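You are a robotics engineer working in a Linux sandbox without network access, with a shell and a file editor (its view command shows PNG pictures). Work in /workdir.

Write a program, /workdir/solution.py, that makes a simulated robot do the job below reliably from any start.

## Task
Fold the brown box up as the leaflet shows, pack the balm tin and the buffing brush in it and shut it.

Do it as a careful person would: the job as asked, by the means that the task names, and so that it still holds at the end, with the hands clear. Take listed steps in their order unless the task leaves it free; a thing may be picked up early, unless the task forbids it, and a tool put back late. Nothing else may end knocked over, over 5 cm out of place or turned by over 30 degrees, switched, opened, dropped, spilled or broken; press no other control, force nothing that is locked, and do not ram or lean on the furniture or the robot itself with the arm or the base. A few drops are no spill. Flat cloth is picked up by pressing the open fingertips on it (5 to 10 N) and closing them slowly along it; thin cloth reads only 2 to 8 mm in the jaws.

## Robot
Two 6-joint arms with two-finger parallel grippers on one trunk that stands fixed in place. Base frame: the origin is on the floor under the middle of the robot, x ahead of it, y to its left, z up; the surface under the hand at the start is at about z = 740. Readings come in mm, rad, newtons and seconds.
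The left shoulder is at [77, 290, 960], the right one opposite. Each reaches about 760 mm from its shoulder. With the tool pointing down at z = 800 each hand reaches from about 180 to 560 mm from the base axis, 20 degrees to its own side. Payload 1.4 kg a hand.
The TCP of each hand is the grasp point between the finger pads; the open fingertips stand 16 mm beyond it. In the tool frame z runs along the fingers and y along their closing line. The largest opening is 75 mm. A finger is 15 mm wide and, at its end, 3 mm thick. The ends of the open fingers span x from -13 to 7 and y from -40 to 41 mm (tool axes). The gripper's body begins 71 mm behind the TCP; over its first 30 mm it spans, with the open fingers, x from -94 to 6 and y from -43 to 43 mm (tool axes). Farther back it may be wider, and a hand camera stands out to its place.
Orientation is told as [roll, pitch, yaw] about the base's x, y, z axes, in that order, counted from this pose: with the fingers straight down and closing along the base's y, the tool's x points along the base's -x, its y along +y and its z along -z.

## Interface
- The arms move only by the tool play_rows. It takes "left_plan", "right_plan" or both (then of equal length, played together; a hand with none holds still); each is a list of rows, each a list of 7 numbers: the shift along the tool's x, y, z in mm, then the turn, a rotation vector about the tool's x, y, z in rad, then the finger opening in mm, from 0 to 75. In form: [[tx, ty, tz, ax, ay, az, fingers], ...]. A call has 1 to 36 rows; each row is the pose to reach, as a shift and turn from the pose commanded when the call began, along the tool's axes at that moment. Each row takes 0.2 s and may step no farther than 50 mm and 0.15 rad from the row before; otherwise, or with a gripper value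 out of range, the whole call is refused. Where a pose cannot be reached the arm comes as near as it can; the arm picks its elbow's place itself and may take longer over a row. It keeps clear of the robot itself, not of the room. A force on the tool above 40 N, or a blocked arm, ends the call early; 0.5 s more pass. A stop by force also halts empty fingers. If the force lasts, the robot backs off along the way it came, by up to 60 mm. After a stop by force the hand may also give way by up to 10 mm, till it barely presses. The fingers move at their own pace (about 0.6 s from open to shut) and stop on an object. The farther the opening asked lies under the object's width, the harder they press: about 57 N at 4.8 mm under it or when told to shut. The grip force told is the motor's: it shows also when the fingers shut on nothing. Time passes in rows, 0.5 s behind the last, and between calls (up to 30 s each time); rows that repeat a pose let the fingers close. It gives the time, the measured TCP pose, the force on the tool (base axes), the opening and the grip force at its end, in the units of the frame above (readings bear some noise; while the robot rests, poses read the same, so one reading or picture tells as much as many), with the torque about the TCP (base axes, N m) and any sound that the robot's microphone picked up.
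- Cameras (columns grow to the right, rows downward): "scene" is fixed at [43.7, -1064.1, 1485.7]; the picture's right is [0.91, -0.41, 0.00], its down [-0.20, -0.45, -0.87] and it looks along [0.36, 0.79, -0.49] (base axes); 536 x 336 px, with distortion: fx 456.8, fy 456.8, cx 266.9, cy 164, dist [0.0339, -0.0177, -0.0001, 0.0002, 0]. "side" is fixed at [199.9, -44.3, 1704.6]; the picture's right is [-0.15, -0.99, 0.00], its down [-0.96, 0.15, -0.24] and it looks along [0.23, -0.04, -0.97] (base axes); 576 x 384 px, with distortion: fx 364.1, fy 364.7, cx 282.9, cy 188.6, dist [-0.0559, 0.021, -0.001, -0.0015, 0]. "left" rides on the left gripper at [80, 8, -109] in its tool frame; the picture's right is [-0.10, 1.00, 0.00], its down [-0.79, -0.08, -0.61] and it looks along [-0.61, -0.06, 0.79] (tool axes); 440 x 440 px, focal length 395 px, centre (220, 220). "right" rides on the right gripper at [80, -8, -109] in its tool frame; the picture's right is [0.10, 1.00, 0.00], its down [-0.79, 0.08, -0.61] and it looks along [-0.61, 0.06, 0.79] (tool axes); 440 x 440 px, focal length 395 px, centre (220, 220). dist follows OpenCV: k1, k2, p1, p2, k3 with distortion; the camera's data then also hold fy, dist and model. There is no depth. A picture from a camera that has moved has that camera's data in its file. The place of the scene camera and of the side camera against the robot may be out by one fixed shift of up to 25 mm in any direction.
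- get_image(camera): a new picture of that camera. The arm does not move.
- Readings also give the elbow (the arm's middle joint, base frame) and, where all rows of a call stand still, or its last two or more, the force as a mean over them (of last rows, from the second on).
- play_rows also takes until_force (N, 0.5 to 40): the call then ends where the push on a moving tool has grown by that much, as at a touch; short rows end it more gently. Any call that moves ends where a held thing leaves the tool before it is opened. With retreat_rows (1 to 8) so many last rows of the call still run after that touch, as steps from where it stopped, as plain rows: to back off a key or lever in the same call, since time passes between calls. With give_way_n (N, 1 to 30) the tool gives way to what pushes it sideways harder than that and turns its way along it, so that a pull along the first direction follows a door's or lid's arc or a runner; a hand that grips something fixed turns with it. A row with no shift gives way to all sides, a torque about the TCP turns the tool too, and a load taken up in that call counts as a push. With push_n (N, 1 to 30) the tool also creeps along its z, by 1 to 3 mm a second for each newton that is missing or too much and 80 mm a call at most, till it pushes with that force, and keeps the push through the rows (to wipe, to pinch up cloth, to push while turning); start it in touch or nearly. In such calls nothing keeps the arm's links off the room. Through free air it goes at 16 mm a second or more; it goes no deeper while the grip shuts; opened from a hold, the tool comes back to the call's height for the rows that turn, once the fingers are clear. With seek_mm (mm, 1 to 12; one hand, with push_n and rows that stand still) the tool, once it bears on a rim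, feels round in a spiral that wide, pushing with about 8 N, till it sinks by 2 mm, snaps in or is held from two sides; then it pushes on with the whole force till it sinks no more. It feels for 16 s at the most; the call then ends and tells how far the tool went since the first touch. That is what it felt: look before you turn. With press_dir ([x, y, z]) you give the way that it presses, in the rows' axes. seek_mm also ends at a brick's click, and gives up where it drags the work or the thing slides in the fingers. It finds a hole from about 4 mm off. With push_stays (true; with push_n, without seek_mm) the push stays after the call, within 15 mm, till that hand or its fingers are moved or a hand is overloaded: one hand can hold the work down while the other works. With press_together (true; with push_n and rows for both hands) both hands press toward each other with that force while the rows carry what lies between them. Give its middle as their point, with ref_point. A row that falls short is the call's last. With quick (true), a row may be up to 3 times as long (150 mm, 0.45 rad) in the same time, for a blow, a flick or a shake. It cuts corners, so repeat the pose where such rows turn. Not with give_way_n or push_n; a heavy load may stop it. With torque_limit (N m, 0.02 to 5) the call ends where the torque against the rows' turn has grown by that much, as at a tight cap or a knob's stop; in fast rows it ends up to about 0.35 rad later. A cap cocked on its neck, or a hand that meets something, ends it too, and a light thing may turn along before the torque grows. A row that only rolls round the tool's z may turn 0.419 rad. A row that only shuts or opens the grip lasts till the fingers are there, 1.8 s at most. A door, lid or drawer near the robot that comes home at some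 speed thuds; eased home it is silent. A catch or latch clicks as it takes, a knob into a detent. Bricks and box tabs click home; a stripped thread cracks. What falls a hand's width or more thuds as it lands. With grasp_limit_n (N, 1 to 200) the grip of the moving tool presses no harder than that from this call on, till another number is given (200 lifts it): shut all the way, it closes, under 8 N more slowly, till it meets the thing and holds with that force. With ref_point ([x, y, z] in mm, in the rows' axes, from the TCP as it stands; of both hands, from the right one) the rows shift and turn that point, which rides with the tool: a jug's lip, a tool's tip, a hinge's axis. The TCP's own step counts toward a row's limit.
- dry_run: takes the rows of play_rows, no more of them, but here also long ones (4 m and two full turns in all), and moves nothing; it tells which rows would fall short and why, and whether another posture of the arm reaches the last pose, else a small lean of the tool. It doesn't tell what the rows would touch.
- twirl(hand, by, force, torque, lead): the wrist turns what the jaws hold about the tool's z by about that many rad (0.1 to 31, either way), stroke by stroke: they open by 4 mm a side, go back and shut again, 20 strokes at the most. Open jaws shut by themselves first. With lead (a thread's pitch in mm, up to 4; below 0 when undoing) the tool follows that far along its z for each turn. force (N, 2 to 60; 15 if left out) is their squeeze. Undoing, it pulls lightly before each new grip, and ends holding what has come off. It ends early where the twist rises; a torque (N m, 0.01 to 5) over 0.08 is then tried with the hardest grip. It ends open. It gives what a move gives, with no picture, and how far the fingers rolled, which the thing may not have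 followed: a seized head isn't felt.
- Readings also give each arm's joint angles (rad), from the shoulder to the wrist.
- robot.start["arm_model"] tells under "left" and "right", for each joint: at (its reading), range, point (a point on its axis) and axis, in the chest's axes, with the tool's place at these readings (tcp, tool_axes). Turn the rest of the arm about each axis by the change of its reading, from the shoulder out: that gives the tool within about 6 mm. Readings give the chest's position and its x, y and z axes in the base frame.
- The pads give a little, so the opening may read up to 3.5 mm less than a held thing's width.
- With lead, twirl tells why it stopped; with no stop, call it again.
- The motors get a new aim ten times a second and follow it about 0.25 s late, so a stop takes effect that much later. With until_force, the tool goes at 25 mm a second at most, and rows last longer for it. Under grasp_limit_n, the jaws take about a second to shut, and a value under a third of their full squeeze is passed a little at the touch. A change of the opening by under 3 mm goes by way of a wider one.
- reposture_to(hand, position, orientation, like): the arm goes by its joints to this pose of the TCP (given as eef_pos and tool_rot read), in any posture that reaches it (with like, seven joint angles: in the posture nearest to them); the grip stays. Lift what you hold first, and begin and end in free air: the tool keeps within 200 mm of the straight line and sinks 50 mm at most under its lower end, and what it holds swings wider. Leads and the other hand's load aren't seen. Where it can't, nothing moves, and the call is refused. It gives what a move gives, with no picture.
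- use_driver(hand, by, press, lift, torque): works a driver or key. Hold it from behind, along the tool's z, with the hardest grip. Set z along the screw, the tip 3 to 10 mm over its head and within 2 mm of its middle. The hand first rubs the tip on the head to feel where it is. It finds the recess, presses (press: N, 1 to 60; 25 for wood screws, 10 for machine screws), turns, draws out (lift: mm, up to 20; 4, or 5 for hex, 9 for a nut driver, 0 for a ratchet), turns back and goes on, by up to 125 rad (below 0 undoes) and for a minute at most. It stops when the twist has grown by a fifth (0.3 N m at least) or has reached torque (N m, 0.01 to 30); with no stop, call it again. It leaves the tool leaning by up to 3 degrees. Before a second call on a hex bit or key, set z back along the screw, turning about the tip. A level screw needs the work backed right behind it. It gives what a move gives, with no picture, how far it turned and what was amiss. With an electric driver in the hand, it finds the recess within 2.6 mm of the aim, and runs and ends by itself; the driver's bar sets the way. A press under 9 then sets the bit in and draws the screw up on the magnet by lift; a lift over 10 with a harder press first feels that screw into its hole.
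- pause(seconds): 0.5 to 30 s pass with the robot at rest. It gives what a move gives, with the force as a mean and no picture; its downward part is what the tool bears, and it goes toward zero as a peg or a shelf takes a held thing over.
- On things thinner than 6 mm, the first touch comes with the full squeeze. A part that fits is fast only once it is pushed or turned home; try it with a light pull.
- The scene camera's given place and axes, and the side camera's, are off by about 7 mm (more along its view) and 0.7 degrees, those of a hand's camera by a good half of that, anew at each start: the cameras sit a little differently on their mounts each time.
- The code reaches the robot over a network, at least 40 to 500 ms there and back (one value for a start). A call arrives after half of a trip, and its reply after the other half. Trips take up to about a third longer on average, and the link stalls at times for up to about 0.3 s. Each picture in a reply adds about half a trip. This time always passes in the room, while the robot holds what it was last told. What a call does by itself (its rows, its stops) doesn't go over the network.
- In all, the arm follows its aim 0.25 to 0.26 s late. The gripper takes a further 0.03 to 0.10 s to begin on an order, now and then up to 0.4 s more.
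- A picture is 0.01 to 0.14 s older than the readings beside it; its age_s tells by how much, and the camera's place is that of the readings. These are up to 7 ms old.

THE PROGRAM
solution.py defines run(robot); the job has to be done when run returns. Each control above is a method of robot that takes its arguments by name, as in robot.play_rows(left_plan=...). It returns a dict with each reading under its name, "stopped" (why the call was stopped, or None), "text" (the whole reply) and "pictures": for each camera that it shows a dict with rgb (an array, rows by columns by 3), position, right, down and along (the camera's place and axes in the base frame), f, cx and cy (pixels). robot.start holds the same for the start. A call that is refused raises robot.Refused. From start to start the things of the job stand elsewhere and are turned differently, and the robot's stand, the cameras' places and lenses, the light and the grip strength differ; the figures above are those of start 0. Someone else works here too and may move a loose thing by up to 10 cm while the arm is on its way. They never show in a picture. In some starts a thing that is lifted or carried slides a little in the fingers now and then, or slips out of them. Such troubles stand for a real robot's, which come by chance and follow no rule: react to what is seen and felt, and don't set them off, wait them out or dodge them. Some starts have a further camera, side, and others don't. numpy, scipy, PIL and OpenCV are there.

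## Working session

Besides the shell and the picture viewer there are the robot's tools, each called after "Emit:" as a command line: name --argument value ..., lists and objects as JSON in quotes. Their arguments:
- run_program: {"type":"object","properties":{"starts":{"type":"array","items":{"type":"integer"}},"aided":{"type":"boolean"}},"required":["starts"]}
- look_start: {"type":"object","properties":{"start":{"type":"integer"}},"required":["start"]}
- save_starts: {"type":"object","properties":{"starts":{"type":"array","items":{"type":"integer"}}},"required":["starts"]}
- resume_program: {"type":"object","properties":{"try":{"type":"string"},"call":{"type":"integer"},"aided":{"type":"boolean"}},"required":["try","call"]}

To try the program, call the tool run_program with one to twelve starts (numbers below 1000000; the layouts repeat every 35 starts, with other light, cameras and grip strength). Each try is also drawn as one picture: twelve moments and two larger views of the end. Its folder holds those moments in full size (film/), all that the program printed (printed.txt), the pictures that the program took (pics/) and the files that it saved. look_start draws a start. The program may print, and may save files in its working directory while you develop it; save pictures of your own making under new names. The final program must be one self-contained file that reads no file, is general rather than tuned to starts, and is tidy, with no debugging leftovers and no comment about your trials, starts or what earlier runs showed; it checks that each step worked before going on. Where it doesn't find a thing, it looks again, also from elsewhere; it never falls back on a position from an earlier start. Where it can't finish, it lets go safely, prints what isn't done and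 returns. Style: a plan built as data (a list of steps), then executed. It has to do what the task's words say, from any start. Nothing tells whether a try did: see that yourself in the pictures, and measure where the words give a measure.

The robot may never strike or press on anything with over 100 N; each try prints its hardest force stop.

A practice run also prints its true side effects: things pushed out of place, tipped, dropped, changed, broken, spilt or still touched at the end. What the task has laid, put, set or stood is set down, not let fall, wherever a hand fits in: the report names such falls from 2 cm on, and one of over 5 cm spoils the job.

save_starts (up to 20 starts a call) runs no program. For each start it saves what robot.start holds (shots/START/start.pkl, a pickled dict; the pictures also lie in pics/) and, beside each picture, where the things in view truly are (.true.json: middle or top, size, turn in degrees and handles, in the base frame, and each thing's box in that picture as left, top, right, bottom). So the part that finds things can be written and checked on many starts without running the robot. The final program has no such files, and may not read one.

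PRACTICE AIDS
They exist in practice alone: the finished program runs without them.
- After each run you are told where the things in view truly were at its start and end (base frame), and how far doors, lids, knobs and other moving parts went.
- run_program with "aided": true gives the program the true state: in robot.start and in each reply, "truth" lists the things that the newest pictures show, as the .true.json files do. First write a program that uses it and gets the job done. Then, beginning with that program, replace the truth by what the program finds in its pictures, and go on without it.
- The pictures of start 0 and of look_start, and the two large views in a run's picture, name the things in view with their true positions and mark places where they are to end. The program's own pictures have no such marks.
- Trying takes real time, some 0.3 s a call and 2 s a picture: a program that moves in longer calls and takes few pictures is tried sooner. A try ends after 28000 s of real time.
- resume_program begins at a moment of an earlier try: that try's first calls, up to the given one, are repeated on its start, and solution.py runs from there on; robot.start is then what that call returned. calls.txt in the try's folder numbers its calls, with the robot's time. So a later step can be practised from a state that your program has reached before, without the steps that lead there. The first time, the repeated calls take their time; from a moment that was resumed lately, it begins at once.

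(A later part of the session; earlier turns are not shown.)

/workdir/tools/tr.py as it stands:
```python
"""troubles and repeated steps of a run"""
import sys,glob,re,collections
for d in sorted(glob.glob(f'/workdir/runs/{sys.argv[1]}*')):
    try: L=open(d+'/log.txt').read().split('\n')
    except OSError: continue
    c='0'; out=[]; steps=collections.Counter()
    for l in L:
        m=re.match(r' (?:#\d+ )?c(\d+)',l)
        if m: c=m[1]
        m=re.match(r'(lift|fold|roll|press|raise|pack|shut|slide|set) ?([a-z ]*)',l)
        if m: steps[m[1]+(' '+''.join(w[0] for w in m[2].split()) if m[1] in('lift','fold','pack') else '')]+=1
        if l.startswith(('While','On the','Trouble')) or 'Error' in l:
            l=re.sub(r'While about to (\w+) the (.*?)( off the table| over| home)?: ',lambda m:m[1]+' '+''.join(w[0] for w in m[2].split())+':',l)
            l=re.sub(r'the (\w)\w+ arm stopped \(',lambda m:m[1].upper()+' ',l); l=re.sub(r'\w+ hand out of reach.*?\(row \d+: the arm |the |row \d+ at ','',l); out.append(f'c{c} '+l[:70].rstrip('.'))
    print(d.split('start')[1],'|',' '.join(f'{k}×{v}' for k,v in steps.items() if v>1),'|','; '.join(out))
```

Emit:
run_program --starts '[45,47,48,49,51,52,54,56,57,58,59,62]' --aided true

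```text
start 45: the program ran to its end; ended at 1577 s after 738 calls; force stops 0; side effects: none; picture: runs/088_start45/film.png
truly, at the start (base frame, mm): brown box middle [506.0, -308.0, 741.0], turned -156.0 degrees; balm tin middle [487.0, -28.0, 752.0], turned 1.0 degrees; brown box inside top [507.0, -310.0, 743.0], turned -156.0 degrees; buffing brush middle [607.0, -11.0, 754.0], turned -39.0 degrees; brown box right front ear middle [364.0, -267.0, 741.0], turned to -0.0 degrees (shut 90.0, open 0.0); brown box right side middle [403.0, -354.0, 741.0], turned to 0.0 degrees (shut 90.0, open 0.0); brown box wall top middle [458.0, -200.0, 741.0], turned to -0.0 degrees (shut 90.0, open 0.0); brown box front wall middle [468.0, -223.0, 741.0], turned to -0.0 degrees (shut 90.0, open 0.0); brown box inner wall middle [448.0, -178.0, 741.0], turned to 0.0 degrees (shut 90.0, open 0.0); brown box right back ear middle [441.0, -439.0, 741.0], turned to 0.0 degrees (shut 90.0, open 0.0); brown box back wall middle [544.0, -394.0, 741.0], turned to -0.0 degrees (shut 90.0, open 0.0); brown box right lid wing middle [487.0, -518.0, 741.0], turned to 0.0 degrees (shut 90.0, open 0.0); brown box left front ear middle [571.0, -175.0, 741.0], turned to -0.0 degrees (shut 90.0, open 0.0); brown box left side middle [609.0, -262.0, 741.0], turned to 0.0 degrees (shut 90.0, open 0.0); brown box lid middle [580.0, -474.0, 741.0], turned to 0.0 degrees (shut 90.0, open 0.0)
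truly, at the end (base frame, mm): brown box middle [460.0, -153.0, 741.0], turned -1.0 degrees; balm tin middle [427.0, -170.0, 755.0], turned 178.0 degrees; brown box inside top [460.0, -151.0, 743.0], turned -1.0 degrees; buffing brush middle [500.0, -141.0, 757.0], turned 90.0 degrees
truly, parts that move: brown box right front ear turns from 90 (shut) to 0 (open) degrees: -0 at the start, -25.2 to 144.9 on the way, 89.5 at the end; brown box right side turns from 90 (shut) to 0 (open) degrees: 0 at the start, 0 to 146.9 on the way, 89.7 at the end; brown box wall top turns from 90 (shut) to 0 (open) degrees: -0 at the start, -0 to 97.7 on the way, 83.6 at the end; brown box front wall turns from 90 (shut) to 0 (open) degrees: -0 at the start, -1.7 to 91.3 on the way, 89.4 at the end; brown box inner wall turns from 90 (shut) to 0 (open) degrees: 0 at the start, -2.4 to 109.9 on the way, 95.6 at the end; brown box right back ear turns from 90 (shut) to 0 (open) degrees: 0 at the start, -25.7 to 150.1 on the way, 89.3 at the end; brown box back wall turns from 90 (shut) to 0 (open) degrees: -0 at the start, -3 to 90.7 on the way, 87.2 at the end; brown box right lid wing turns from 90 (shut) to 0 (open) degrees: 0 at the start, 0 to 151.5 on the way, 89.4 at the end

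start 47: the program ran to its end; ended at 1479 s after 688 calls; force stops 0; side effects: none; picture: runs/088_start47/film.png
truly, at the start (base frame, mm): brown box middle [533.0, -150.0, 741.0], turned 125.0 degrees; balm tin middle [343.0, 113.0, 752.0], turned -76.0 degrees; brown box inside top [531.0, -151.0, 743.0], turned 125.0 degrees; buffing brush middle [496.0, 96.0, 754.0], turned -119.0 degrees; brown box right lid wing middle [323.0, -171.0, 741.0], turned to 0.0 degrees (shut 90.0, open 0.0); brown box right back ear middle [392.0, -111.0, 741.0], turned to 0.0 degrees (shut 90.0, open 0.0); brown box lid middle [384.0, -254.0, 741.0], turned to 0.0 degrees (shut 90.0, open 0.0); brown box back wall middle [456.0, -204.0, 741.0], turned to -0.0 degrees (shut 90.0, open 0.0); brown box lid flap middle [315.0, -302.0, 741.0], turned to 0.0 degrees (shut 90.0, open 0.0); brown box right side middle [468.0, -57.0, 741.0], turned to 0.0 degrees (shut 90.0, open 0.0); brown box left lid wing middle [441.0, -340.0, 741.0], turned to 0.0 degrees (shut 90.0, open 0.0); brown box left back ear middle [521.0, -296.0, 741.0], turned to 0.0 degrees (shut 90.0, open 0.0); brown box left side middle [597.0, -243.0, 741.0], turned to 0.0 degrees (shut 90.0, open 0.0); brown box right front ear middle [546.0, -3.0, 741.0], turned to -0.0 degrees (shut 90.0, open 0.0); brown box front wall middle [609.0, -97.0, 741.0], turned to -0.0 degrees (shut 90.0, open 0.0); brown box wall top middle [630.0, -83.0, 741.0], turned to -0.0 degrees (shut 90.0, open 0.0)
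truly, at the end (base frame, mm): brown box middle [369.0, 32.0, 741.0], turned 176.0 degrees; balm tin middle [342.0, 54.0, 755.0], turned 85.0 degrees; brown box inside top [369.0, 30.0, 743.0], turned 176.0 degrees; buffing brush middle [413.0, 25.0, 757.0], turned 85.0 degrees; buckle tab middle [330.0, -666.0, 755.0], turned -90.0 degrees; strap rest middle [330.0, -668.0, 746.0], turned -90.0 degrees
truly, parts that move: brown box right lid wing turns from 90 (shut) to 0 (open) degrees: 0 at the start, 0 to 151.9 on the way, 89.5 at the end; brown box right back ear turns from 90 (shut) to 0 (open) degrees: 0 at the start, -28.6 to 151.2 on the way, 89.3 at the end; brown box lid turns from 90 (shut) to 0 (open) degrees: 0 at the start, -1 to 95.7 on the way, 95.6 at the end; brown box back wall turns from 90 (shut) to 0 (open) degrees: -0 at the start, -2.1 to 90.7 on the way, 87.2 at the end; brown box lid flap turns from 90 (shut) to 0 (open) degrees: 0 at the start, 0 to 112.6 on the way, 83.8 at the end; brown box right side turns from 90 (shut) to 0 (open) degrees: 0 at the start, 0 to 148.3 on the way, 89.7 at the end; brown box left lid wing turns from 90 (shut) to 0 (open) degrees: 0 at the start, 0 to 151.5 on the way, 89.2 at the end; brown box left back ear turns from 90 (shut) to 0 (open) degrees: 0 at the start, -27.8 to 158.6 on the way, 89.3 at the end

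start 48: the program ran to its end; ended at 1322 s after 600 calls; force stops 2, the hardest at 40 N; side effects: kit brush was dropped, not set down; buffing brush was let fall 9 cm into its place; picture: runs/088_start48/film.png
truly, at the start (base frame, mm): brown box middle [468.0, -138.0, 741.0], turned -169.0 degrees; balm tin middle [693.0, 111.0, 752.0], turned 16.0 degrees; brown box inside top [468.0, -139.0, 743.0], turned -169.0 degrees; buffing brush middle [543.0, 93.0, 754.0], turned -9.0 degrees; brown box right side middle [357.0, -159.0, 741.0], turned to 0.0 degrees (shut 90.0, open 0.0); brown box right back ear middle [374.0, -250.0, 741.0], turned to 0.0 degrees (shut 90.0, open 0.0); brown box right front ear middle [339.0, -65.0, 741.0], turned to -0.0 degrees (shut 90.0, open 0.0); brown box back wall middle [486.0, -229.0, 741.0], turned to -0.0 degrees (shut 90.0, open 0.0); brown box front wall middle [451.0, -46.0, 741.0], turned to -0.0 degrees (shut 90.0, open 0.0); brown box right lid wing middle [401.0, -338.0, 741.0], turned to 0.0 degrees (shut 90.0, open 0.0); brown box wall top middle [446.0, -21.0, 741.0], turned to -0.0 degrees (shut 90.0, open 0.0); brown box inner wall middle [441.0, 3.0, 741.0], turned to 0.0 degrees (shut 90.0, open 0.0); brown box lid middle [502.0, -316.0, 741.0], turned to 0.0 degrees (shut 90.0, open 0.0); brown box left side middle [579.0, -116.0, 741.0], turned to 0.0 degrees (shut 90.0, open 0.0); brown box left back ear middle [596.0, -207.0, 741.0], turned to 0.0 degrees (shut 90.0, open 0.0); brown box left front ear middle [561.0, -23.0, 741.0], turned to -0.0 degrees (shut 90.0, open 0.0)
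truly, at the end (base frame, mm): brown box middle [417.0, -29.0, 741.0], turned -150.0 degrees; balm tin middle [436.0, 12.0, 755.0], turned -15.0 degrees; brown box inside top [418.0, -31.0, 743.0], turned -150.0 degrees; buffing brush middle [557.0, -10.0, 754.0], turned -48.0 degrees; buckle tab middle [380.0, -666.0, 755.0], turned -90.0 degrees; strap rest middle [380.0, -668.0, 746.0], turned -90.0 degrees
truly, parts that move: brown box right side turns from 90 (shut) to 0 (open) degrees: 0 at the start, 0 to 147.1 on the way, 88.6 at the end; brown box right back ear turns from 90 (shut) to 0 (open) degrees: 0 at the start, -26.5 to 151.5 on the way, 89.2 at the end; brown box right front ear turns from 90 (shut) to 0 (open) degrees: -0 at the start, -26 to 146.7 on the way, 89.5 at the end; brown box back wall turns from 90 (shut) to 0 (open) degrees: -0 at the start, -1.3 to 68.7 on the way, 31.9 at the end; brown box front wall turns from 90 (shut) to 0 (open) degrees: -0 at the start, -0.5 to 91 on the way, 89.4 at the end; brown box right lid wing turns from 90 (shut) to 0 (open) degrees: 0 at the start, 0 to 151.1 on the way, 89.7 at the end; brown box wall top turns from 90 (shut) to 0 (open) degrees: -0 at the start, -0 to 97.4 on the way, 82.1 at the end; brown box inner wall turns from 90 (shut) to 0 (open) degrees: 0 at the start, -0.1 to 108.2 on the way, 96.9 at the end
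ERR

start 49: the program ran to its end; ended at 1637 s after 730 calls; force stops 2, the hardest at 55 N; side effects: none; picture: runs/088_start49/film.png
truly, at the start (base frame, mm): brown box middle [411.0, -161.0, 741.0], turned 147.0 degrees; balm tin middle [370.0, 50.0, 752.0], turned 47.0 degrees; brown box inside top [410.0, -163.0, 743.0], turned 147.0 degrees; buffing brush middle [640.0, 42.0, 754.0], turned 13.0 degrees; brown box right front ear middle [368.0, -20.0, 741.0], turned to -0.0 degrees (shut 90.0, open 0.0); brown box back wall middle [361.0, -239.0, 741.0], turned to -0.0 degrees (shut 90.0, open 0.0); brown box right back ear middle [266.0, -178.0, 741.0], turned to 0.0 degrees (shut 90.0, open 0.0); brown box lid middle [313.0, -313.0, 741.0], turned to -0.0 degrees (shut 90.0, open 0.0); brown box right lid wing middle [225.0, -260.0, 741.0], turned to 0.0 degrees (shut 90.0, open 0.0); brown box right side middle [316.0, -100.0, 741.0], turned to 0.0 degrees (shut 90.0, open 0.0); brown box left back ear middle [456.0, -300.0, 741.0], turned to 0.0 degrees (shut 90.0, open 0.0); brown box left lid wing middle [398.0, -372.0, 741.0], turned to 0.0 degrees (shut 90.0, open 0.0); brown box inner wall middle [488.0, -41.0, 741.0], turned to 0.0 degrees (shut 90.0, open 0.0); brown box left side middle [506.0, -222.0, 741.0], turned to 0.0 degrees (shut 90.0, open 0.0); brown box wall top middle [475.0, -62.0, 741.0], turned to -0.0 degrees (shut 90.0, open 0.0); brown box lid flap middle [268.0, -384.0, 741.0], turned to 0.0 degrees (shut 90.0, open 0.0)
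truly, at the end (base frame, mm): brown box middle [356.0, -174.0, 741.0], turned -19.0 degrees; balm tin middle [382.0, -202.0, 755.0], turned -34.0 degrees; brown box inside top [356.0, -172.0, 743.0], turned -19.0 degrees; buffing brush middle [313.0, -161.0, 757.0], turned 70.0 degrees; buckle tab middle [330.0, -716.0, 755.0], turned -90.0 degrees; strap rest middle [330.0, -718.0, 746.0], turned -90.0 degrees
truly, parts that move: brown box right front ear turns from 90 (shut) to 0 (open) degrees: -0 at the start, -25.8 to 145.7 on the way, 89.6 at the end; brown box back wall turns from 90 (shut) to 0 (open) degrees: -0 at the start, -2.3 to 90.7 on the way, 87.3 at the end; brown box right back ear turns from 90 (shut) to 0 (open) degrees: 0 at the start, -26.3 to 149.8 on the way, 89.4 at the end; brown box lid turns from 90 (shut) to 0 (open) degrees: -0 at the start, -2.4 to 95.7 on the way, 95.6 at the end; brown box right lid wing turns from 90 (shut) to 0 (open) degrees: 0 at the start, 0 to 152.1 on the way, 89.2 at the end; brown box right side turns from 90 (shut) to 0 (open) degrees: 0 at the start, 0 to 147.1 on the way, 90.6 at the end; brown box left back ear turns from 90 (shut) to 0 (open) degrees: 0 at the start, -26.9 to 158.8 on the way, 89.3 at the end; brown box left lid wing turns from 90 (shut) to 0 (open) degrees: 0 at the start, 0 to 155.2 on the way, 91.1 at the end

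start 51: the program ran to its end; ended at 1777 s after 767 calls; force stops 9, the hardest at 40 N; side effects: none; picture: runs/088_start51/film.png
truly, at the start (base frame, mm): brown box middle [477.0, -265.0, 741.0], turned -149.0 degrees; balm tin middle [621.0, -57.0, 752.0], turned 135.0 degrees; brown box inside top [478.0, -266.0, 743.0], turned -149.0 degrees; buffing brush middle [483.0, 68.0, 754.0], turned 76.0 degrees; brown box right front ear middle [331.0, -240.0, 741.0], turned to -0.0 degrees (shut 90.0, open 0.0); brown box right side middle [379.0, -322.0, 741.0], turned to 0.0 degrees (shut 90.0, open 0.0); brown box front wall middle [429.0, -184.0, 741.0], turned to -0.0 degrees (shut 90.0, open 0.0); brown box wall top middle [416.0, -163.0, 741.0], turned to -0.0 degrees (shut 90.0, open 0.0); brown box inner wall middle [404.0, -142.0, 741.0], turned to 0.0 degrees (shut 90.0, open 0.0); brown box right back ear middle [427.0, -402.0, 741.0], turned to 0.0 degrees (shut 90.0, open 0.0); brown box back wall middle [524.0, -345.0, 741.0], turned to -0.0 degrees (shut 90.0, open 0.0); brown box left front ear middle [525.0, -125.0, 741.0], turned to -0.0 degrees (shut 90.0, open 0.0); brown box right lid wing middle [482.0, -475.0, 741.0], turned to 0.0 degrees (shut 90.0, open 0.0); brown box left side middle [574.0, -207.0, 741.0], turned to 0.0 degrees (shut 90.0, open 0.0); brown box lid middle [569.0, -421.0, 741.0], turned to 0.0 degrees (shut 90.0, open 0.0); brown box left back ear middle [621.0, -287.0, 741.0], turned to 0.0 degrees (shut 90.0, open 0.0)
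truly, at the end (base frame, mm): brown box middle [401.0, -141.0, 741.0], turned -8.0 degrees; balm tin middle [360.0, -159.0, 755.0], turned -144.0 degrees; brown box inside top [401.0, -139.0, 743.0], turned -8.0 degrees; buffing brush middle [406.0, -105.0, 757.0], turned 171.0 degrees; buckle tab middle [380.0, -716.0, 755.0], turned -90.0 degrees; strap rest middle [380.0, -718.0, 746.0], turned -90.0 degrees
truly, parts that move: brown box right front ear turns from 90 (shut) to 0 (open) degrees: -0 at the start, -26 to 139.3 on the way, 89.5 at the end; brown box right side turns from 90 (shut) to 0 (open) degrees: 0 at the start, 0 to 147.1 on the way, 89.7 at the end; brown box front wall turns from 90 (shut) to 0 (open) degrees: -0 at the start, -0.2 to 91.9 on the way, 89.3 at the end; brown box wall top turns from 90 (shut) to 0 (open) degrees: -0 at the start, -0 to 90.1 on the way, 86.5 at the end; brown box inner wall turns from 90 (shut) to 0 (open) degrees: 0 at the start, -0.1 to 110.5 on the way, 92.6 at the end; brown box right back ear turns from 90 (shut) to 0 (open) degrees: 0 at the start, -26.5 to 145.5 on the way, 89.3 at the end; brown box back wall turns from 90 (shut) to 0 (open) degrees: -0 at the start, -1.9 to 90.7 on the way, 87.3 at the end; brown box left front ear turns from 90 (shut) to 0 (open) degrees: -0 at the start, -27.9 to 146.4 on the way, 89.5 at the end

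start 52: the program ran to its end; ended at 1558 s after 706 calls; force stops 2, the hardest at 46 N; side effects: none; picture: runs/088_start52/film.png
truly, at the start (base frame, mm): brown box middle [460.0, -143.0, 741.0], turned -164.0 degrees; balm tin middle [312.0, 211.0, 752.0], turned -38.0 degrees; brown box inside top [461.0, -145.0, 743.0], turned -164.0 degrees; buffing brush middle [416.0, 74.0, 754.0], turned -7.0 degrees; brown box right side middle [352.0, -174.0, 741.0], turned to 0.0 degrees (shut 90.0, open 0.0); brown box right back ear middle [377.0, -263.0, 741.0], turned to 0.0 degrees (shut 90.0, open 0.0); brown box right front ear middle [326.0, -83.0, 741.0], turned to -0.0 degrees (shut 90.0, open 0.0); brown box front wall middle [435.0, -53.0, 741.0], turned to -0.0 degrees (shut 90.0, open 0.0); brown box back wall middle [486.0, -233.0, 741.0], turned to -0.0 degrees (shut 90.0, open 0.0); brown box wall top middle [428.0, -30.0, 741.0], turned to -0.0 degrees (shut 90.0, open 0.0); brown box inner wall middle [421.0, -6.0, 741.0], turned to 0.0 degrees (shut 90.0, open 0.0); brown box right lid wing middle [412.0, -348.0, 741.0], turned to 0.0 degrees (shut 90.0, open 0.0); brown box lid middle [510.0, -317.0, 741.0], turned to 0.0 degrees (shut 90.0, open 0.0); brown box left side middle [569.0, -112.0, 741.0], turned to 0.0 degrees (shut 90.0, open 0.0); brown box left back ear middle [594.0, -201.0, 741.0], turned to 0.0 degrees (shut 90.0, open 0.0); brown box left front ear middle [543.0, -20.0, 741.0], turned to -0.0 degrees (shut 90.0, open 0.0)
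truly, at the end (base frame, mm): brown box middle [355.0, -42.0, 741.0], turned -176.0 degrees; balm tin middle [391.0, -15.0, 755.0], turned 175.0 degrees; brown box inside top [355.0, -44.0, 743.0], turned -176.0 degrees; buffing brush middle [315.0, -58.0, 757.0], turned -86.0 degrees
truly, parts that move: brown box right side turns from 90 (shut) to 0 (open) degrees: 0 at the start, 0 to 148.2 on the way, 89.8 at the end; brown box right back ear turns from 90 (shut) to 0 (open) degrees: 0 at the start, -28.2 to 146.1 on the way, 89.3 at the end; brown box right front ear turns from 90 (shut) to 0 (open) degrees: -0 at the start, -27.8 to 137.8 on the way, 89.5 at the end; brown box front wall turns from 90 (shut) to 0 (open) degrees: -0 at the start, -0.3 to 95.3 on the way, 89.3 at the end; brown box back wall turns from 90 (shut) to 0 (open) degrees: -0 at the start, -4.7 to 90.7 on the way, 87.3 at the end; brown box wall top turns from 90 (shut) to 0 (open) degrees: -0 at the start, -0 to 86 on the way, 83.7 at the end; brown box inner wall turns from 90 (shut) to 0 (open) degrees: 0 at the start, -0.1 to 113 on the way, 95.3 at the end; brown box right lid wing turns from 90 (shut) to 0 (open) degrees: 0 at the start, 0 to 150.3 on the way, 88.9 at the end

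start 54: the program ran to its end; ended at 1599 s after 678 calls; force stops 1, the hardest at 40 N; side effects: none; picture: runs/088_start54/film.png
truly, at the start (base frame, mm): brown box middle [322.0, -53.0, 741.0], turned -165.0 degrees; balm tin middle [333.0, 213.0, 752.0], turned -101.0 degrees; brown box inside top [323.0, -54.0, 743.0], turned -165.0 degrees; buffing brush middle [494.0, 198.0, 754.0], turned 55.0 degrees; brown box back wall middle [346.0, -143.0, 741.0], turned to -0.0 degrees (shut 90.0, open 0.0); brown box right side middle [213.0, -82.0, 741.0], turned to 0.0 degrees (shut 90.0, open 0.0); brown box right back ear middle [237.0, -171.0, 741.0], turned to 0.0 degrees (shut 90.0, open 0.0); brown box left side middle [432.0, -24.0, 741.0], turned to 0.0 degrees (shut 90.0, open 0.0); brown box left back ear middle [455.0, -113.0, 741.0], turned to 0.0 degrees (shut 90.0, open 0.0); brown box lid middle [368.0, -228.0, 741.0], turned to 0.0 degrees (shut 90.0, open 0.0); brown box front wall middle [298.0, 37.0, 741.0], turned to -0.0 degrees (shut 90.0, open 0.0); brown box wall top middle [292.0, 61.0, 741.0], turned to -0.0 degrees (shut 90.0, open 0.0); brown box right lid wing middle [269.0, -257.0, 741.0], turned to 0.0 degrees (shut 90.0, open 0.0); brown box right front ear middle [189.0, 10.0, 741.0], turned to -0.0 degrees (shut 90.0, open 0.0); brown box left lid wing middle [469.0, -204.0, 741.0], turned to 0.0 degrees (shut 90.0, open 0.0); brown box left front ear middle [407.0, 68.0, 741.0], turned to -0.0 degrees (shut 90.0, open 0.0)
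truly, at the end (base frame, mm): brown box middle [333.0, 22.0, 741.0], turned 173.0 degrees; balm tin middle [299.0, 45.0, 755.0], turned 132.0 degrees; brown box inside top [333.0, 20.0, 743.0], turned 173.0 degrees; buffing brush middle [330.0, -14.0, 757.0], turned -6.0 degrees; buckle tab middle [280.0, -566.0, 755.0], turned -90.0 degrees; strap rest middle [280.0, -568.0, 746.0], turned -90.0 degrees; washer rest middle [332.0, -735.0, 746.0], turned -90.0 degrees
truly, parts that move: brown box back wall turns from 90 (shut) to 0 (open) degrees: -0 at the start, -2 to 90.7 on the way, 87.3 at the end; brown box right side turns from 90 (shut) to 0 (open) degrees: 0 at the start, 0 to 147.9 on the way, 89.7 at the end; brown box right back ear turns from 90 (shut) to 0 (open) degrees: 0 at the start, -27.8 to 147.6 on the way, 89.4 at the end; brown box left side turns from 90 (shut) to 0 (open) degrees: 0 at the start, 0 to 148.9 on the way, 89.7 at the end; brown box left back ear turns from 90 (shut) to 0 (open) degrees: 0 at the start, -31.4 to 158.8 on the way, 89.3 at the end; brown box lid turns from 90 (shut) to 0 (open) degrees: 0 at the start, -1.1 to 95.7 on the way, 95.6 at the end; brown box front wall turns from 90 (shut) to 0 (open) degrees: -0 at the start, -0.4 to 91.1 on the way, 89.3 at the end; brown box wall top turns from 90 (shut) to 0 (open) degrees: -0 at the start, -0 to 97.8 on the way, 89.3 at the end

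start 56: the program ran to its end; ended at 1853 s after 713 calls; force stops 0; side effects: none; picture: runs/088_start56/film.png
truly, at the start (base frame, mm): brown box middle [491.0, -242.0, 741.0], turned -26.0 degrees; balm tin middle [419.0, 46.0, 752.0], turned 55.0 degrees; brown box inside top [492.0, -240.0, 743.0], turned -26.0 degrees; buffing brush middle [556.0, 95.0, 754.0], turned -61.0 degrees; brown box left front ear middle [348.0, -277.0, 741.0], turned to -0.0 degrees (shut 90.0, open 0.0); brown box left side middle [390.0, -192.0, 741.0], turned to 0.0 degrees (shut 90.0, open 0.0); brown box wall top middle [439.0, -348.0, 741.0], turned to -0.0 degrees (shut 90.0, open 0.0); brown box front wall middle [450.0, -326.0, 741.0], turned to -0.0 degrees (shut 90.0, open 0.0); brown box inner wall middle [428.0, -370.0, 741.0], turned to 0.0 degrees (shut 90.0, open 0.0); brown box left back ear middle [431.0, -109.0, 741.0], turned to 0.0 degrees (shut 90.0, open 0.0); brown box back wall middle [533.0, -158.0, 741.0], turned to -0.0 degrees (shut 90.0, open 0.0); brown box right front ear middle [550.0, -378.0, 741.0], turned to -0.0 degrees (shut 90.0, open 0.0); brown box left lid wing middle [481.0, -31.0, 741.0], turned to 0.0 degrees (shut 90.0, open 0.0); brown box right side middle [593.0, -292.0, 741.0], turned to 0.0 degrees (shut 90.0, open 0.0); brown box lid middle [572.0, -80.0, 741.0], turned to 0.0 degrees (shut 90.0, open 0.0); brown box right back ear middle [634.0, -209.0, 741.0], turned to 0.0 degrees (shut 90.0, open 0.0)
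truly, at the end (base frame, mm): brown box middle [462.0, -199.0, 741.0], turned -14.0 degrees; balm tin middle [494.0, -227.0, 755.0], turned -79.0 degrees; brown box inside top [462.0, -197.0, 743.0], turned -14.0 degrees; buffing brush middle [418.0, -180.0, 757.0], turned 75.0 degrees
truly, parts that move: brown box left front ear turns from 90 (shut) to 0 (open) degrees: -0 at the start, -26.2 to 146 on the way, 89.5 at the end; brown box left side turns from 90 (shut) to 0 (open) degrees: 0 at the start, 0 to 147.2 on the way, 89.7 at the end; brown box wall top turns from 90 (shut) to 0 (open) degrees: -0 at the start, -0.4 to 82.6 on the way, 80.3 at the end; brown box front wall turns from 90 (shut) to 0 (open) degrees: -0 at the start, -0.3 to 92.4 on the way, 89.4 at the end; brown box inner wall turns from 90 (shut) to 0 (open) degrees: 0 at the start, 0 to 122.9 on the way, 98.7 at the end; brown box left back ear turns from 90 (shut) to 0 (open) degrees: 0 at the start, -26.7 to 160.2 on the way, 89.3 at the end; brown box back wall turns from 90 (shut) to 0 (open) degrees: -0 at the start, -2.6 to 90.8 on the way, 87.2 at the end; brown box right front ear turns from 90 (shut) to 0 (open) degrees: -0 at the start, -25.3 to 146.3 on the way, 89.5 at the end

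start 57: the program ran to its end; ended at 1758 s after 790 calls; force stops 4, the hardest at 40 N; side effects: none; picture: runs/088_start57/film.png
truly, at the start (base frame, mm): brown box middle [346.0, -163.0, 741.0], turned -157.0 degrees; balm tin middle [261.0, 89.0, 752.0], turned -95.0 degrees; brown box inside top [347.0, -165.0, 743.0], turned -157.0 degrees; buffing brush middle [382.0, 73.0, 754.0], turned 140.0 degrees; brown box inner wall middle [291.0, -32.0, 741.0], turned to 0.0 degrees (shut 90.0, open 0.0); brown box wall top middle [300.0, -54.0, 741.0], turned to -0.0 degrees (shut 90.0, open 0.0); brown box front wall middle [310.0, -77.0, 741.0], turned to -0.0 degrees (shut 90.0, open 0.0); brown box left front ear middle [413.0, -32.0, 741.0], turned to -0.0 degrees (shut 90.0, open 0.0); brown box right front ear middle [205.0, -119.0, 741.0], turned to -0.0 degrees (shut 90.0, open 0.0); brown box back wall middle [382.0, -249.0, 741.0], turned to -0.0 degrees (shut 90.0, open 0.0); brown box right back ear middle [278.0, -293.0, 741.0], turned to 0.0 degrees (shut 90.0, open 0.0); brown box right side middle [242.0, -207.0, 741.0], turned to 0.0 degrees (shut 90.0, open 0.0); brown box lid middle [416.0, -331.0, 741.0], turned to 0.0 degrees (shut 90.0, open 0.0); brown box right lid wing middle [322.0, -373.0, 741.0], turned to 0.0 degrees (shut 90.0, open 0.0); brown box left back ear middle [486.0, -205.0, 741.0], turned to 0.0 degrees (shut 90.0, open 0.0); brown box left side middle [450.0, -120.0, 741.0], turned to 0.0 degrees (shut 90.0, open 0.0)
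truly, at the end (base frame, mm): brown box middle [392.0, 27.0, 741.0], turned 168.0 degrees; balm tin middle [357.0, 42.0, 755.0], turned -62.0 degrees; brown box inside top [391.0, 26.0, 743.0], turned 168.0 degrees; buckle tab middle [280.0, -666.0, 755.0], turned -90.0 degrees; strap rest middle [280.0, -668.0, 746.0], turned -90.0 degrees
truly, parts that move: brown box inner wall turns from 90 (shut) to 0 (open) degrees: 0 at the start, -0.9 to 110.1 on the way, 95.4 at the end; brown box wall top turns from 90 (shut) to 0 (open) degrees: -0 at the start, -0 to 96.2 on the way, 83.6 at the end; brown box front wall turns from 90 (shut) to 0 (open) degrees: -0 at the start, -0.1 to 92.1 on the way, 89.3 at the end; brown box left front ear turns from 90 (shut) to 0 (open) degrees: -0 at the start, -26.8 to 147.6 on the way, 89.5 at the end; brown box right front ear turns from 90 (shut) to 0 (open) degrees: -0 at the start, -26.8 to 146.8 on the way, 89.5 at the end; brown box back wall turns from 90 (shut) to 0 (open) degrees: -0 at the start, -2.7 to 90.7 on the way, 87.3 at the end; brown box right back ear turns from 90 (shut) to 0 (open) degrees: 0 at the start, -27.3 to 157.5 on the way, 89.3 at the end; brown box right side turns from 90 (shut) to 0 (open) degrees: 0 at the start, 0 to 147.4 on the way, 89.7 at the end

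start 58: the program ran to its end; ended at 1772 s after 776 calls; force stops 1, the hardest at 40 N; side effects: none; picture: runs/088_start58/film.png
truly, at the start (base frame, mm): brown box middle [363.0, -75.0, 741.0], turned -177.0 degrees; balm tin middle [329.0, 222.0, 752.0], turned -144.0 degrees; brown box inside top [363.0, -77.0, 743.0], turned -177.0 degrees; buffing brush middle [536.0, 161.0, 754.0], turned 28.0 degrees; brown box right side middle [250.0, -81.0, 741.0], turned to 0.0 degrees (shut 90.0, open 0.0); brown box right front ear middle [245.0, 15.0, 741.0], turned to -0.0 degrees (shut 90.0, open 0.0); brown box right back ear middle [254.0, -173.0, 741.0], turned to 0.0 degrees (shut 90.0, open 0.0); brown box inner wall middle [356.0, 67.0, 741.0], turned to 0.0 degrees (shut 90.0, open 0.0); brown box front wall middle [358.0, 18.0, 741.0], turned to -0.0 degrees (shut 90.0, open 0.0); brown box back wall middle [367.0, -168.0, 741.0], turned to -0.0 degrees (shut 90.0, open 0.0); brown box wall top middle [357.0, 43.0, 741.0], turned to -0.0 degrees (shut 90.0, open 0.0); brown box right lid wing middle [269.0, -264.0, 741.0], turned to 0.0 degrees (shut 90.0, open 0.0); brown box left side middle [476.0, -70.0, 741.0], turned to 0.0 degrees (shut 90.0, open 0.0); brown box lid middle [371.0, -256.0, 741.0], turned to 0.0 degrees (shut 90.0, open 0.0); brown box left front ear middle [471.0, 25.0, 741.0], turned to -0.0 degrees (shut 90.0, open 0.0); brown box left back ear middle [480.0, -162.0, 741.0], turned to 0.0 degrees (shut 90.0, open 0.0)
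truly, at the end (base frame, mm): brown box middle [371.0, 37.0, 741.0], turned 178.0 degrees; balm tin middle [403.0, 28.0, 755.0], turned 36.0 degrees; brown box inside top [371.0, 35.0, 743.0], turned 178.0 degrees; buffing brush middle [326.0, 28.0, 757.0], turned -93.0 degrees
truly, parts that move: brown box right side turns from 90 (shut) to 0 (open) degrees: 0 at the start, 0 to 147.2 on the way, 89.7 at the end; brown box right front ear turns from 90 (shut) to 0 (open) degrees: -0 at the start, -26.2 to 144.7 on the way, 89.5 at the end; brown box right back ear turns from 90 (shut) to 0 (open) degrees: 0 at the start, -26.7 to 143 on the way, 89.3 at the end; brown box inner wall turns from 90 (shut) to 0 (open) degrees: 0 at the start, -0.1 to 109.5 on the way, 93.7 at the end; brown box front wall turns from 90 (shut) to 0 (open) degrees: -0 at the start, -0.4 to 90.8 on the way, 89.3 at the end; brown box back wall turns from 90 (shut) to 0 (open) degrees: -0 at the start, -2.3 to 90.7 on the way, 87.2 at the end; brown box wall top turns from 90 (shut) to 0 (open) degrees: -0 at the start, -0 to 97.4 on the way, 85.3 at the end; brown box right lid wing turns from 90 (shut) to 0 (open) degrees: 0 at the start, 0 to 150 on the way, 88.3 at the end

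start 59: the program ran to its end; ended at 1888 s after 841 calls; force stops 10, the hardest at 40 N; side effects: none; picture: runs/088_start59/film.png
truly, at the start (base frame, mm): brown box middle [487.0, -137.0, 741.0], turned 158.0 degrees; balm tin middle [466.0, 91.0, 752.0], turned -174.0 degrees; brown box inside top [487.0, -138.0, 743.0], turned 158.0 degrees; buffing brush middle [603.0, 75.0, 754.0], turned -44.0 degrees; brown box right back ear middle [348.0, -179.0, 741.0], turned to 0.0 degrees (shut 90.0, open 0.0); brown box right side middle [383.0, -94.0, 741.0], turned to 0.0 degrees (shut 90.0, open 0.0); brown box right lid wing middle [322.0, -267.0, 741.0], turned to 0.0 degrees (shut 90.0, open 0.0); brown box right front ear middle [419.0, -5.0, 741.0], turned to -0.0 degrees (shut 90.0, open 0.0); brown box back wall middle [452.0, -223.0, 741.0], turned to -0.0 degrees (shut 90.0, open 0.0); brown box lid middle [418.0, -304.0, 741.0], turned to -0.0 degrees (shut 90.0, open 0.0); brown box front wall middle [523.0, -50.0, 741.0], turned to -0.0 degrees (shut 90.0, open 0.0); brown box wall top middle [533.0, -27.0, 741.0], turned to -0.0 degrees (shut 90.0, open 0.0); brown box lid flap middle [386.0, -382.0, 741.0], turned to 0.0 degrees (shut 90.0, open 0.0); brown box inner wall middle [542.0, -5.0, 741.0], turned to 0.0 degrees (shut 90.0, open 0.0); brown box left back ear middle [557.0, -265.0, 741.0], turned to 0.0 degrees (shut 90.0, open 0.0); brown box left side middle [592.0, -180.0, 741.0], turned to 0.0 degrees (shut 90.0, open 0.0)
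truly, at the end (base frame, mm): brown box middle [464.0, 71.0, 741.0], turned -180.0 degrees; balm tin middle [499.0, 92.0, 755.0], turned 52.0 degrees; brown box inside top [464.0, 69.0, 743.0], turned -180.0 degrees; buffing brush middle [421.0, 64.0, 757.0], turned -91.0 degrees
truly, parts that move: brown box right back ear turns from 90 (shut) to 0 (open) degrees: 0 at the start, -27.8 to 151.3 on the way, 89.3 at the end; brown box right side turns from 90 (shut) to 0 (open) degrees: 0 at the start, 0 to 147.7 on the way, 89.7 at the end; brown box right lid wing turns from 90 (shut) to 0 (open) degrees: 0 at the start, 0 to 152.1 on the way, 89.1 at the end; brown box right front ear turns from 90 (shut) to 0 (open) degrees: -0 at the start, -27.6 to 147.8 on the way, 89.5 at the end; brown box back wall turns from 90 (shut) to 0 (open) degrees: -0 at the start, -2.8 to 90.7 on the way, 87.2 at the end; brown box lid turns from 90 (shut) to 0 (open) degrees: -0 at the start, -0.9 to 95.7 on the way, 95.6 at the end; brown box front wall turns from 90 (shut) to 0 (open) degrees: -0 at the start, -0.5 to 91.3 on the way, 89.3 at the end; brown box wall top turns from 90 (shut) to 0 (open) degrees: -0 at the start, -0 to 98.2 on the way, 83.6 at the end

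start 62: the program ran to its end; ended at 2021 s after 787 calls; force stops 1, the hardest at 42 N; side effects: kit box on the floor; picture: runs/088_start62/film.png
truly, at the start (base frame, mm): brown box middle [424.0, -321.0, 741.0], turned 10.0 degrees; balm tin middle [308.0, 63.0, 752.0], turned 136.0 degrees; brown box inside top [424.0, -319.0, 743.0], turned 10.0 degrees; buffing brush middle [290.0, -53.0, 754.0], turned 62.0 degrees; brown box lid flap middle [380.0, -60.0, 741.0], turned to 0.0 degrees (shut 90.0, open 0.0); brown box left lid wing middle [292.0, -157.0, 741.0], turned to 0.0 degrees (shut 90.0, open 0.0); brown box left front ear middle [329.0, -434.0, 741.0], turned to -0.0 degrees (shut 90.0, open 0.0); brown box left side middle [313.0, -340.0, 741.0], turned to 0.0 degrees (shut 90.0, open 0.0); brown box lid middle [394.0, -142.0, 741.0], turned to 0.0 degrees (shut 90.0, open 0.0); brown box front wall middle [440.0, -413.0, 741.0], turned to -0.0 degrees (shut 90.0, open 0.0); brown box wall top middle [444.0, -437.0, 741.0], turned to -0.0 degrees (shut 90.0, open 0.0); brown box left back ear middle [297.0, -249.0, 741.0], turned to 0.0 degrees (shut 90.0, open 0.0); brown box inner wall middle [448.0, -461.0, 741.0], turned to 0.0 degrees (shut 90.0, open 0.0); brown box right lid wing middle [495.0, -122.0, 741.0], turned to 0.0 degrees (shut 90.0, open 0.0); brown box back wall middle [409.0, -229.0, 741.0], turned to -0.0 degrees (shut 90.0, open 0.0); brown box right front ear middle [552.0, -396.0, 741.0], turned to -0.0 degrees (shut 90.0, open 0.0)
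truly, at the end (base frame, mm): brown box middle [653.0, 318.0, 2.0], turned 44.0 degrees; balm tin middle [558.0, -548.0, 752.0], turned 24.0 degrees; buffing brush middle [695.0, -544.0, 754.0], turned -30.0 degrees
truly, parts that move: brown box lid flap turns from 90 (shut) to 0 (open) degrees: 0 at the start, 0 to 0.3 on the way, 0 at the end; brown box left lid wing turns from 90 (shut) to 0 (open) degrees: 0 at the start, 0 to 0.4 on the way, 0.1 at the end; brown box left front ear turns from 90 (shut) to 0 (open) degrees: -0 at the start, -9.9 to 147 on the way, 84.4 at the end; brown box left side turns from 90 (shut) to 0 (open) degrees: 0 at the start, 0 to 140.9 on the way, 83.4 at the end; brown box lid turns from 90 (shut) to 0 (open) degrees: 0 at the start, -1.5 to 0.7 on the way, -1.5 at the end; brown box front wall turns from 90 (shut) to 0 (open) degrees: -0 at the start, -0.1 to 91 on the way, 52.3 at the end; brown box wall top turns from 90 (shut) to 0 (open) degrees: -0 at the start, -0 to 97.7 on the way, 43.2 at the end; brown box left back ear turns from 90 (shut) to 0 (open) degrees: 0 at the start, -10.2 to 158.4 on the way, 94.2 at the end
ERR
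```

```bash
cd /workdir; export OMP_NUM_THREADS=1 OPENBLAS_NUM_THREADS=1; cat /tmp/sims_a.txt; python3 tools/tr.py 088 | cut -c1-900; for s in 45 47 49 51 52 54 56 57 58 59; do tail -2 runs/088_start$s/log.txt | head -1 | cut -c1-130; done; tail -12 runs/088_start48/log.txt | cut -c1-250; tail -42 runs/088_start62/log.txt | cut -c1-170
```

```text
25 it did not manage to roll the front wall over slides 4 asides 0 [ 408. -262.] -47  calls 490 cpu 55
15 it did not manage to roll the front wall over slides 4 asides 0 [ 427. -190.] -34  calls 489 cpu 57
18 it did not manage to roll the front wall over slides 5 asides 1 [ 375. -134.] 152  calls 517 cpu 57
33 it did not manage to roll the front wall over slides 4 asides 0 [ 401. -161.] 149  calls 498 cpu 60
32 it did not manage to roll the front wall over slides 6 asides 2 [396.  19.] -171 8 calls 533 cpu 89
4 it did not manage to roll the front wall over slides 5 asides 0 [ 384. -204.] 135  calls 498 cpu 67
0 it did not manage to roll the front wall over slides 4 asides 0 [ 427. -268.] -38  calls 506 cpu 56
1 it did not manage to roll the front wall over slides 6 asides 1 [ 421. -150.] -32  calls 518 cpu 68
2 it did not manage to roll the front wall over slides 6 asides 0 [ 384. -159.] 178  calls 512 cpu 75
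6 it did not manage to roll the front wall over slides 3 asides 1 [ 462. -164.] -33  calls 501 cpu 57
9 it did not manage to roll the front wall over slides 6 asides 2 [452.  81.] -139 8 calls 531 cpu 100
11 it did not manage to roll the front wall over slides 4 asides 0 [379. -76.] -134 8 calls 489 cpu 67
45 | lift rs×2 lift ls×2 slide×8 lift iw×8 roll×2 | c444 roll fw:hands would be in each other's way
47 | lift rs×3 lift ls×3 slide×7 lift iw×4 lift rw×2 lift lw×2 pack t×2 | c69 lift rs:box has moved; c124 lift ls:finger missed edge of left side; c580 pack t:tin is not where it was
48 | lift rs×3 slide×5 lift iw×2 lift rw×2 lift lw×3 | c391 lift lw:R row 1  at 40 N; c404 lift lw:R row 1  at 40 N; c546 pack b:L row 8 : held thing left tool; commanded pose is now measured ; c560 Trouble('brush is nowhere to be seen') [('run', 2853), ('main', 2875),
49 | lift ls×2 lift rs×2 slide×13 roll×2 lift lw×2 lift rw×2 fold rw×3 | c312 roll fw:hands would be in each other's way; c451 lift rw:R row 1  at 40 N; c524 fold rw:R row 12  at 55 N
51 | lift rs×2 lift ls×2 slide×8 lift rw×10 lift lw×2 raise×2 pack b×2 | c344 lift rw:R row 1  at 40 N; c358 lift lw:R row 1  at 40 N; c372 lift rw:R row 1  at 40 N; c402 lift rw:R row 1  at 40 N; c414 lift rw:R row 1  at 40 N; c427 lift rw:R row 1  at 40 N; c439 lift rw:R row 1  at 40 N; c494 lift rw:R row 1  at 40 N; c507 lift rw:R row 1  at 40 N; c674 pack b:fingers missed brush
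52 | lift rs×3 lift ls×2 slide×8 lift iw×2 roll×3 lift rw×2 lift lw×2 | c337 roll fw:R row 7  at 40 N; c355 roll fw:R row 3  at 46 N
54 | lift ls×2 slide×8 lift rs×2 lift iw×2 lift lw×3 lift rw×2 lift f×2 | c380 lift lw:R row 1  at 40 N
56 | lift rs×2 lift ls×2 slide×10 lift rw×2 | c172 lift ls:R can't take that pose from this posture; short by 0.0 mm and ; c652 shut l:R right hand out of reach, approached as far as arm can: row 29; c652 While letting go, a place is out of right arm's reach
57 | lift ls×2 lift rs×3 slide×14 lift iw×3 roll×2 lift rw×3 lift lw×2 lift f×2 | c134 fold rs:a place is out of left arm's reach; c145 fold rs:a place is out of left arm's reach; c153 fold rs:a place is out of left arm's reach; c418 roll fw:hands would be in each other's way; c473 lift rw:R row 1  at 40 N; c487 lift rw:R row 1  at 40 N; c516 lift lw:R row 1  at 40 N; c604 lift f:R row 1  at 40 N
58 | lift ls×2 set×5 slide×10 lift rs×2 lift iw×2 lift lw×2 | c166 lift rs:fingers missed tin; c530 lift lw:L row 1  at 40 N
59 | lift rs×2 slide×11 lift ls×2 lift iw×5 roll×2 lift rw×10 | c0 lift rs:R row 21  at 40 N; c101 lift ls:R row 20  at 40 N; c368 roll fw:hands would be in each other's way; c485 lift rw:R row 1  at 40 N; c499 lift rw:R row 1  at 40 N; c527 lift rw:R row 1  at 40 N; c540 lift rw:R row 1  at 40 N; c552 lift rw:R row 1  at 40 N; c580 lift rw:R row 1  at 40 N; c593 lift rw:R row 1  at 40 N; c606 lift rw:R row 1  at 40 N
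62 | lift rs×4 lift ls×4 set×3 slide×9 fold ls×4 fold rs×6 lift iw×3 roll×4 | c200 fold rs:fingers missed left side; c211 fold rs:fingers missed left side; c238 fold rs:fingers missed left side; c249 fold rs:fingers missed left side; c274 fold ls:fingers missed left side; c285 fold ls:box has moved; c324 fold rs:fingers missed right side; c351 fold rs:fingers missed right side; c394 fold rs:fingers missed right side; c614 roll fw:inner wall did not go down; c690 roll fw:R row 3  at 42 N; c714 While looking, box cannot be made out any more; c714 While looking, box cannot be made out any more; c714 Trouble('box cannot be made out any more') [('run', 2853), ('main', 28
 #74 c737 [ 460. -163.] -2 89 89 | 85 88 88 96 | 89 85 95 | 86 93 | 89 92 87 ck2  !d[4 0]-0 rfe-5 lbe+7 brush [  4. -18.]
 #71 c687 [371.  28.] 175 90 89 | 86 88 90 92 | 91 85 95 | 85 93 | 91 90 87 ck2  !d[-5  5]-2 brush [ 1. -6.]
 #77 c729 [ 354. -173.] -19 91 89 | 85 87 88 96 | 90 85 95 | 86 93 | 90 92 87 ck2  ! rfe-5 lbe+6
 #81 c766 [ 402. -143.] -8 90 89 | 86 88 86 95 | 89 85 95 | 87 92 | 91 93 87 ck2  ! lbe+6
 #70 c705 [352. -43.] -176 89 92 | 85 92 86 95 | 89 84 95 | 87 92 | 89 89 87 ck2  ! rfe-5 lbe+6 brush [-7.  7.]
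 #68 c677 [333.  24.] 173 88 90 | 83 87 87 94 | 88 84 95 | 87 93 | 91 94 87 ck2  ! rfe-7 wt-6 iw+5
 #63 c712 [ 462. -203.] -14 89 89 | 86 88 89 96 | 89 85 95 | 86 93 | 88 91 87 ck2  ! lbe+7 wt+5
 #86 c789 [386.  27.] 168 88 91 | 87 88 94 96 | 90 83 95 | 86 93 | 92 93 87 ck2  !d[ 2 -2]+0 lbe+6 brush [ -7. -11.]
 #71 c775 [372.  38.] 178 89 91 | 86 86 84 94 | 89 85 95 | 88 93 | 89 90 87 ck2  ! rbe-5
 #92 c840 [464.  70.] -180 88 90 | 87 88 89 93 | 90 85 95 | 85 93 | 89 89 87 ck2  
slide right right side to [407. -30.] -149 goal [407. -30.] -149 cost 977 of 3206
   glance #52 d[-3  0]+0
 #53 c505 [421. -31.] -150 87 90 | 87 86 90 96 | 88 85 95 | 0 0 | 90 91 63 ck2  
raise lid and back wall R 1.0/0.9
 #55 c527 [419. -31.] -150 87 91 | 87 86 90 96 | 89 85 95 | 30 2 | 89 91 65 ck2  
pack tin L 0.8/0.6
 #56 c546 [420. -30.] -151 87 91 | 87 86 90 96 | 89 85 95 | 30 2 | 89 91 65 ck2  
pack brush L 1.0/0.8
While about to pack the brush: the left arm stopped (row 8 : the held thing left the tool; the commanded pose is now the measured one).
 #57 c560 [420. -31.] -151 87 91 | 87 86 90 96 | 89 85 95 | 30 2 | 89 91 65 ck2  ! brush None
Trouble('the brush is nowhere to be seen') [('run', 2853), ('main', 2875), ('complete', 2302), ('find_lost_items', 1951)] []
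end t 1322.2 cpu 162
   glance #53 d[ 0 -4]+0
 #54 c471 [ 404. -271.] 3 84 83 | -1 87 -1 -1 | 0 0 0 | 0 0 | 2 0 0   !d[5 4]+0
fold left back ear R 1.0/0.9
   glance #55 d[4 3]+0
 #56 c495 [ 404. -275.] 2 82 83 | 0 87 -1 92 | 0 0 0 | 0 0 | 1 1 0   !d[5 1]+0
slide right left side to [ 354. -275.] 2 goal [ 354. -275.] 2 cost 550 of 2835
   glance #57 d[5 4]+0
 #58 c508 [ 362. -276.] 2 82 83 | -1 87 -1 92 | 0 0 0 | 0 0 | 1 1 0   !d[4 2]+0
fold right front ear R 1.0/1.0
   glance #59 d[6 3]+0
 #60 c530 [ 362. -280.] 2 83 83 | 87 87 -1 92 | 0 0 0 | 0 0 | 1 1 0   !d[ 5 -3]+0
fold right back ear R 1.0/0.9
 #62 c555 [ 362. -282.] 2 85 83 | 87 87 98 92 | 0 0 0 | 0 0 | 1 1 0   !d[ 4 -4]+0
lift inner wall R 1.0/1.0
   glance #63 d[ 5 -3]+0
 #64 c570 [ 364. -282.] 1 85 83 | 87 87 97 92 | 0 0 6 | 0 0 | 0 1 0   !d[ 4 -1]+1 iw+6
lift inner wall R 1.0/1.0
   glance #65 d[ 5 -3]+1
 #66 c585 [ 371. -279.] -2 84 83 | 87 87 96 92 | 0 7 7 | 0 0 | 0 1 0   !d[4 1]+0
lift inner wall R 1.0/1.0
   glance #67 d[ 6 -3]+0
 #68 c601 [ 375. -281.] -2 84 83 | 87 87 96 92 | 0 9 11 | 1 0 | 1 2 0   !d[ 6 -4]+1
slide right left side to [ 425. -106.] -32 goal [ 425. -106.] -32 cost 722 of 2458
   glance #69 d[4 1]+1
 #70 c614 [ 432. -109.] -31 84 83 | 87 87 96 92 | 1 9 11 | 0 0 | 0 2 0   !d[6 3]+0
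roll front wall over R 1.0/0.7
   glance #71 d[ 5 -7]+0
While about to roll the front wall over: the inner wall did not go down.
 #72 c645 [ 429. -115.] -31 83 83 | 87 87 95 92 | 48 48 1 | 1 0 | 0 1 0   !d[ 6 -3]+0 wt-5 iw-36
roll front wall over R 1.0/0.3
   glance #73 d[ 5 -5]+0
 #74 c690 [ 426. -118.] -30 87 85 | 87 87 95 92 | 86 40 68 | 1 0 | 0 1 0   !d[ 3 -4]+0 ls-5 wt-31 iw-34
roll front wall over R 1.0/0.7
   glance #75 d[ 3 -4]+0
While about to roll the front wall over: the right arm stopped (row 3  at 42 N
 #76 c714 [ 430. -120.] -30 86 85 | 87 87 95 92 | 41 43 66 | 1 1 | 0 1 0   !d[ 6 -5]+0 wt-11 iw+11
roll front wall over R 1.0/0.3
   glance #77 d[ 4 -8]+0
While looking, the box cannot be made out any more.
While looking, the box cannot be made out any more.
Trouble('the box cannot be made out any more') [('run', 2853), ('main', 2875), ('complete', 2325), ('take_stock', 2345), ('look', 2831), ('record', 2828), ('<lambda>', 28
end t 2019.8 cpu 344
```

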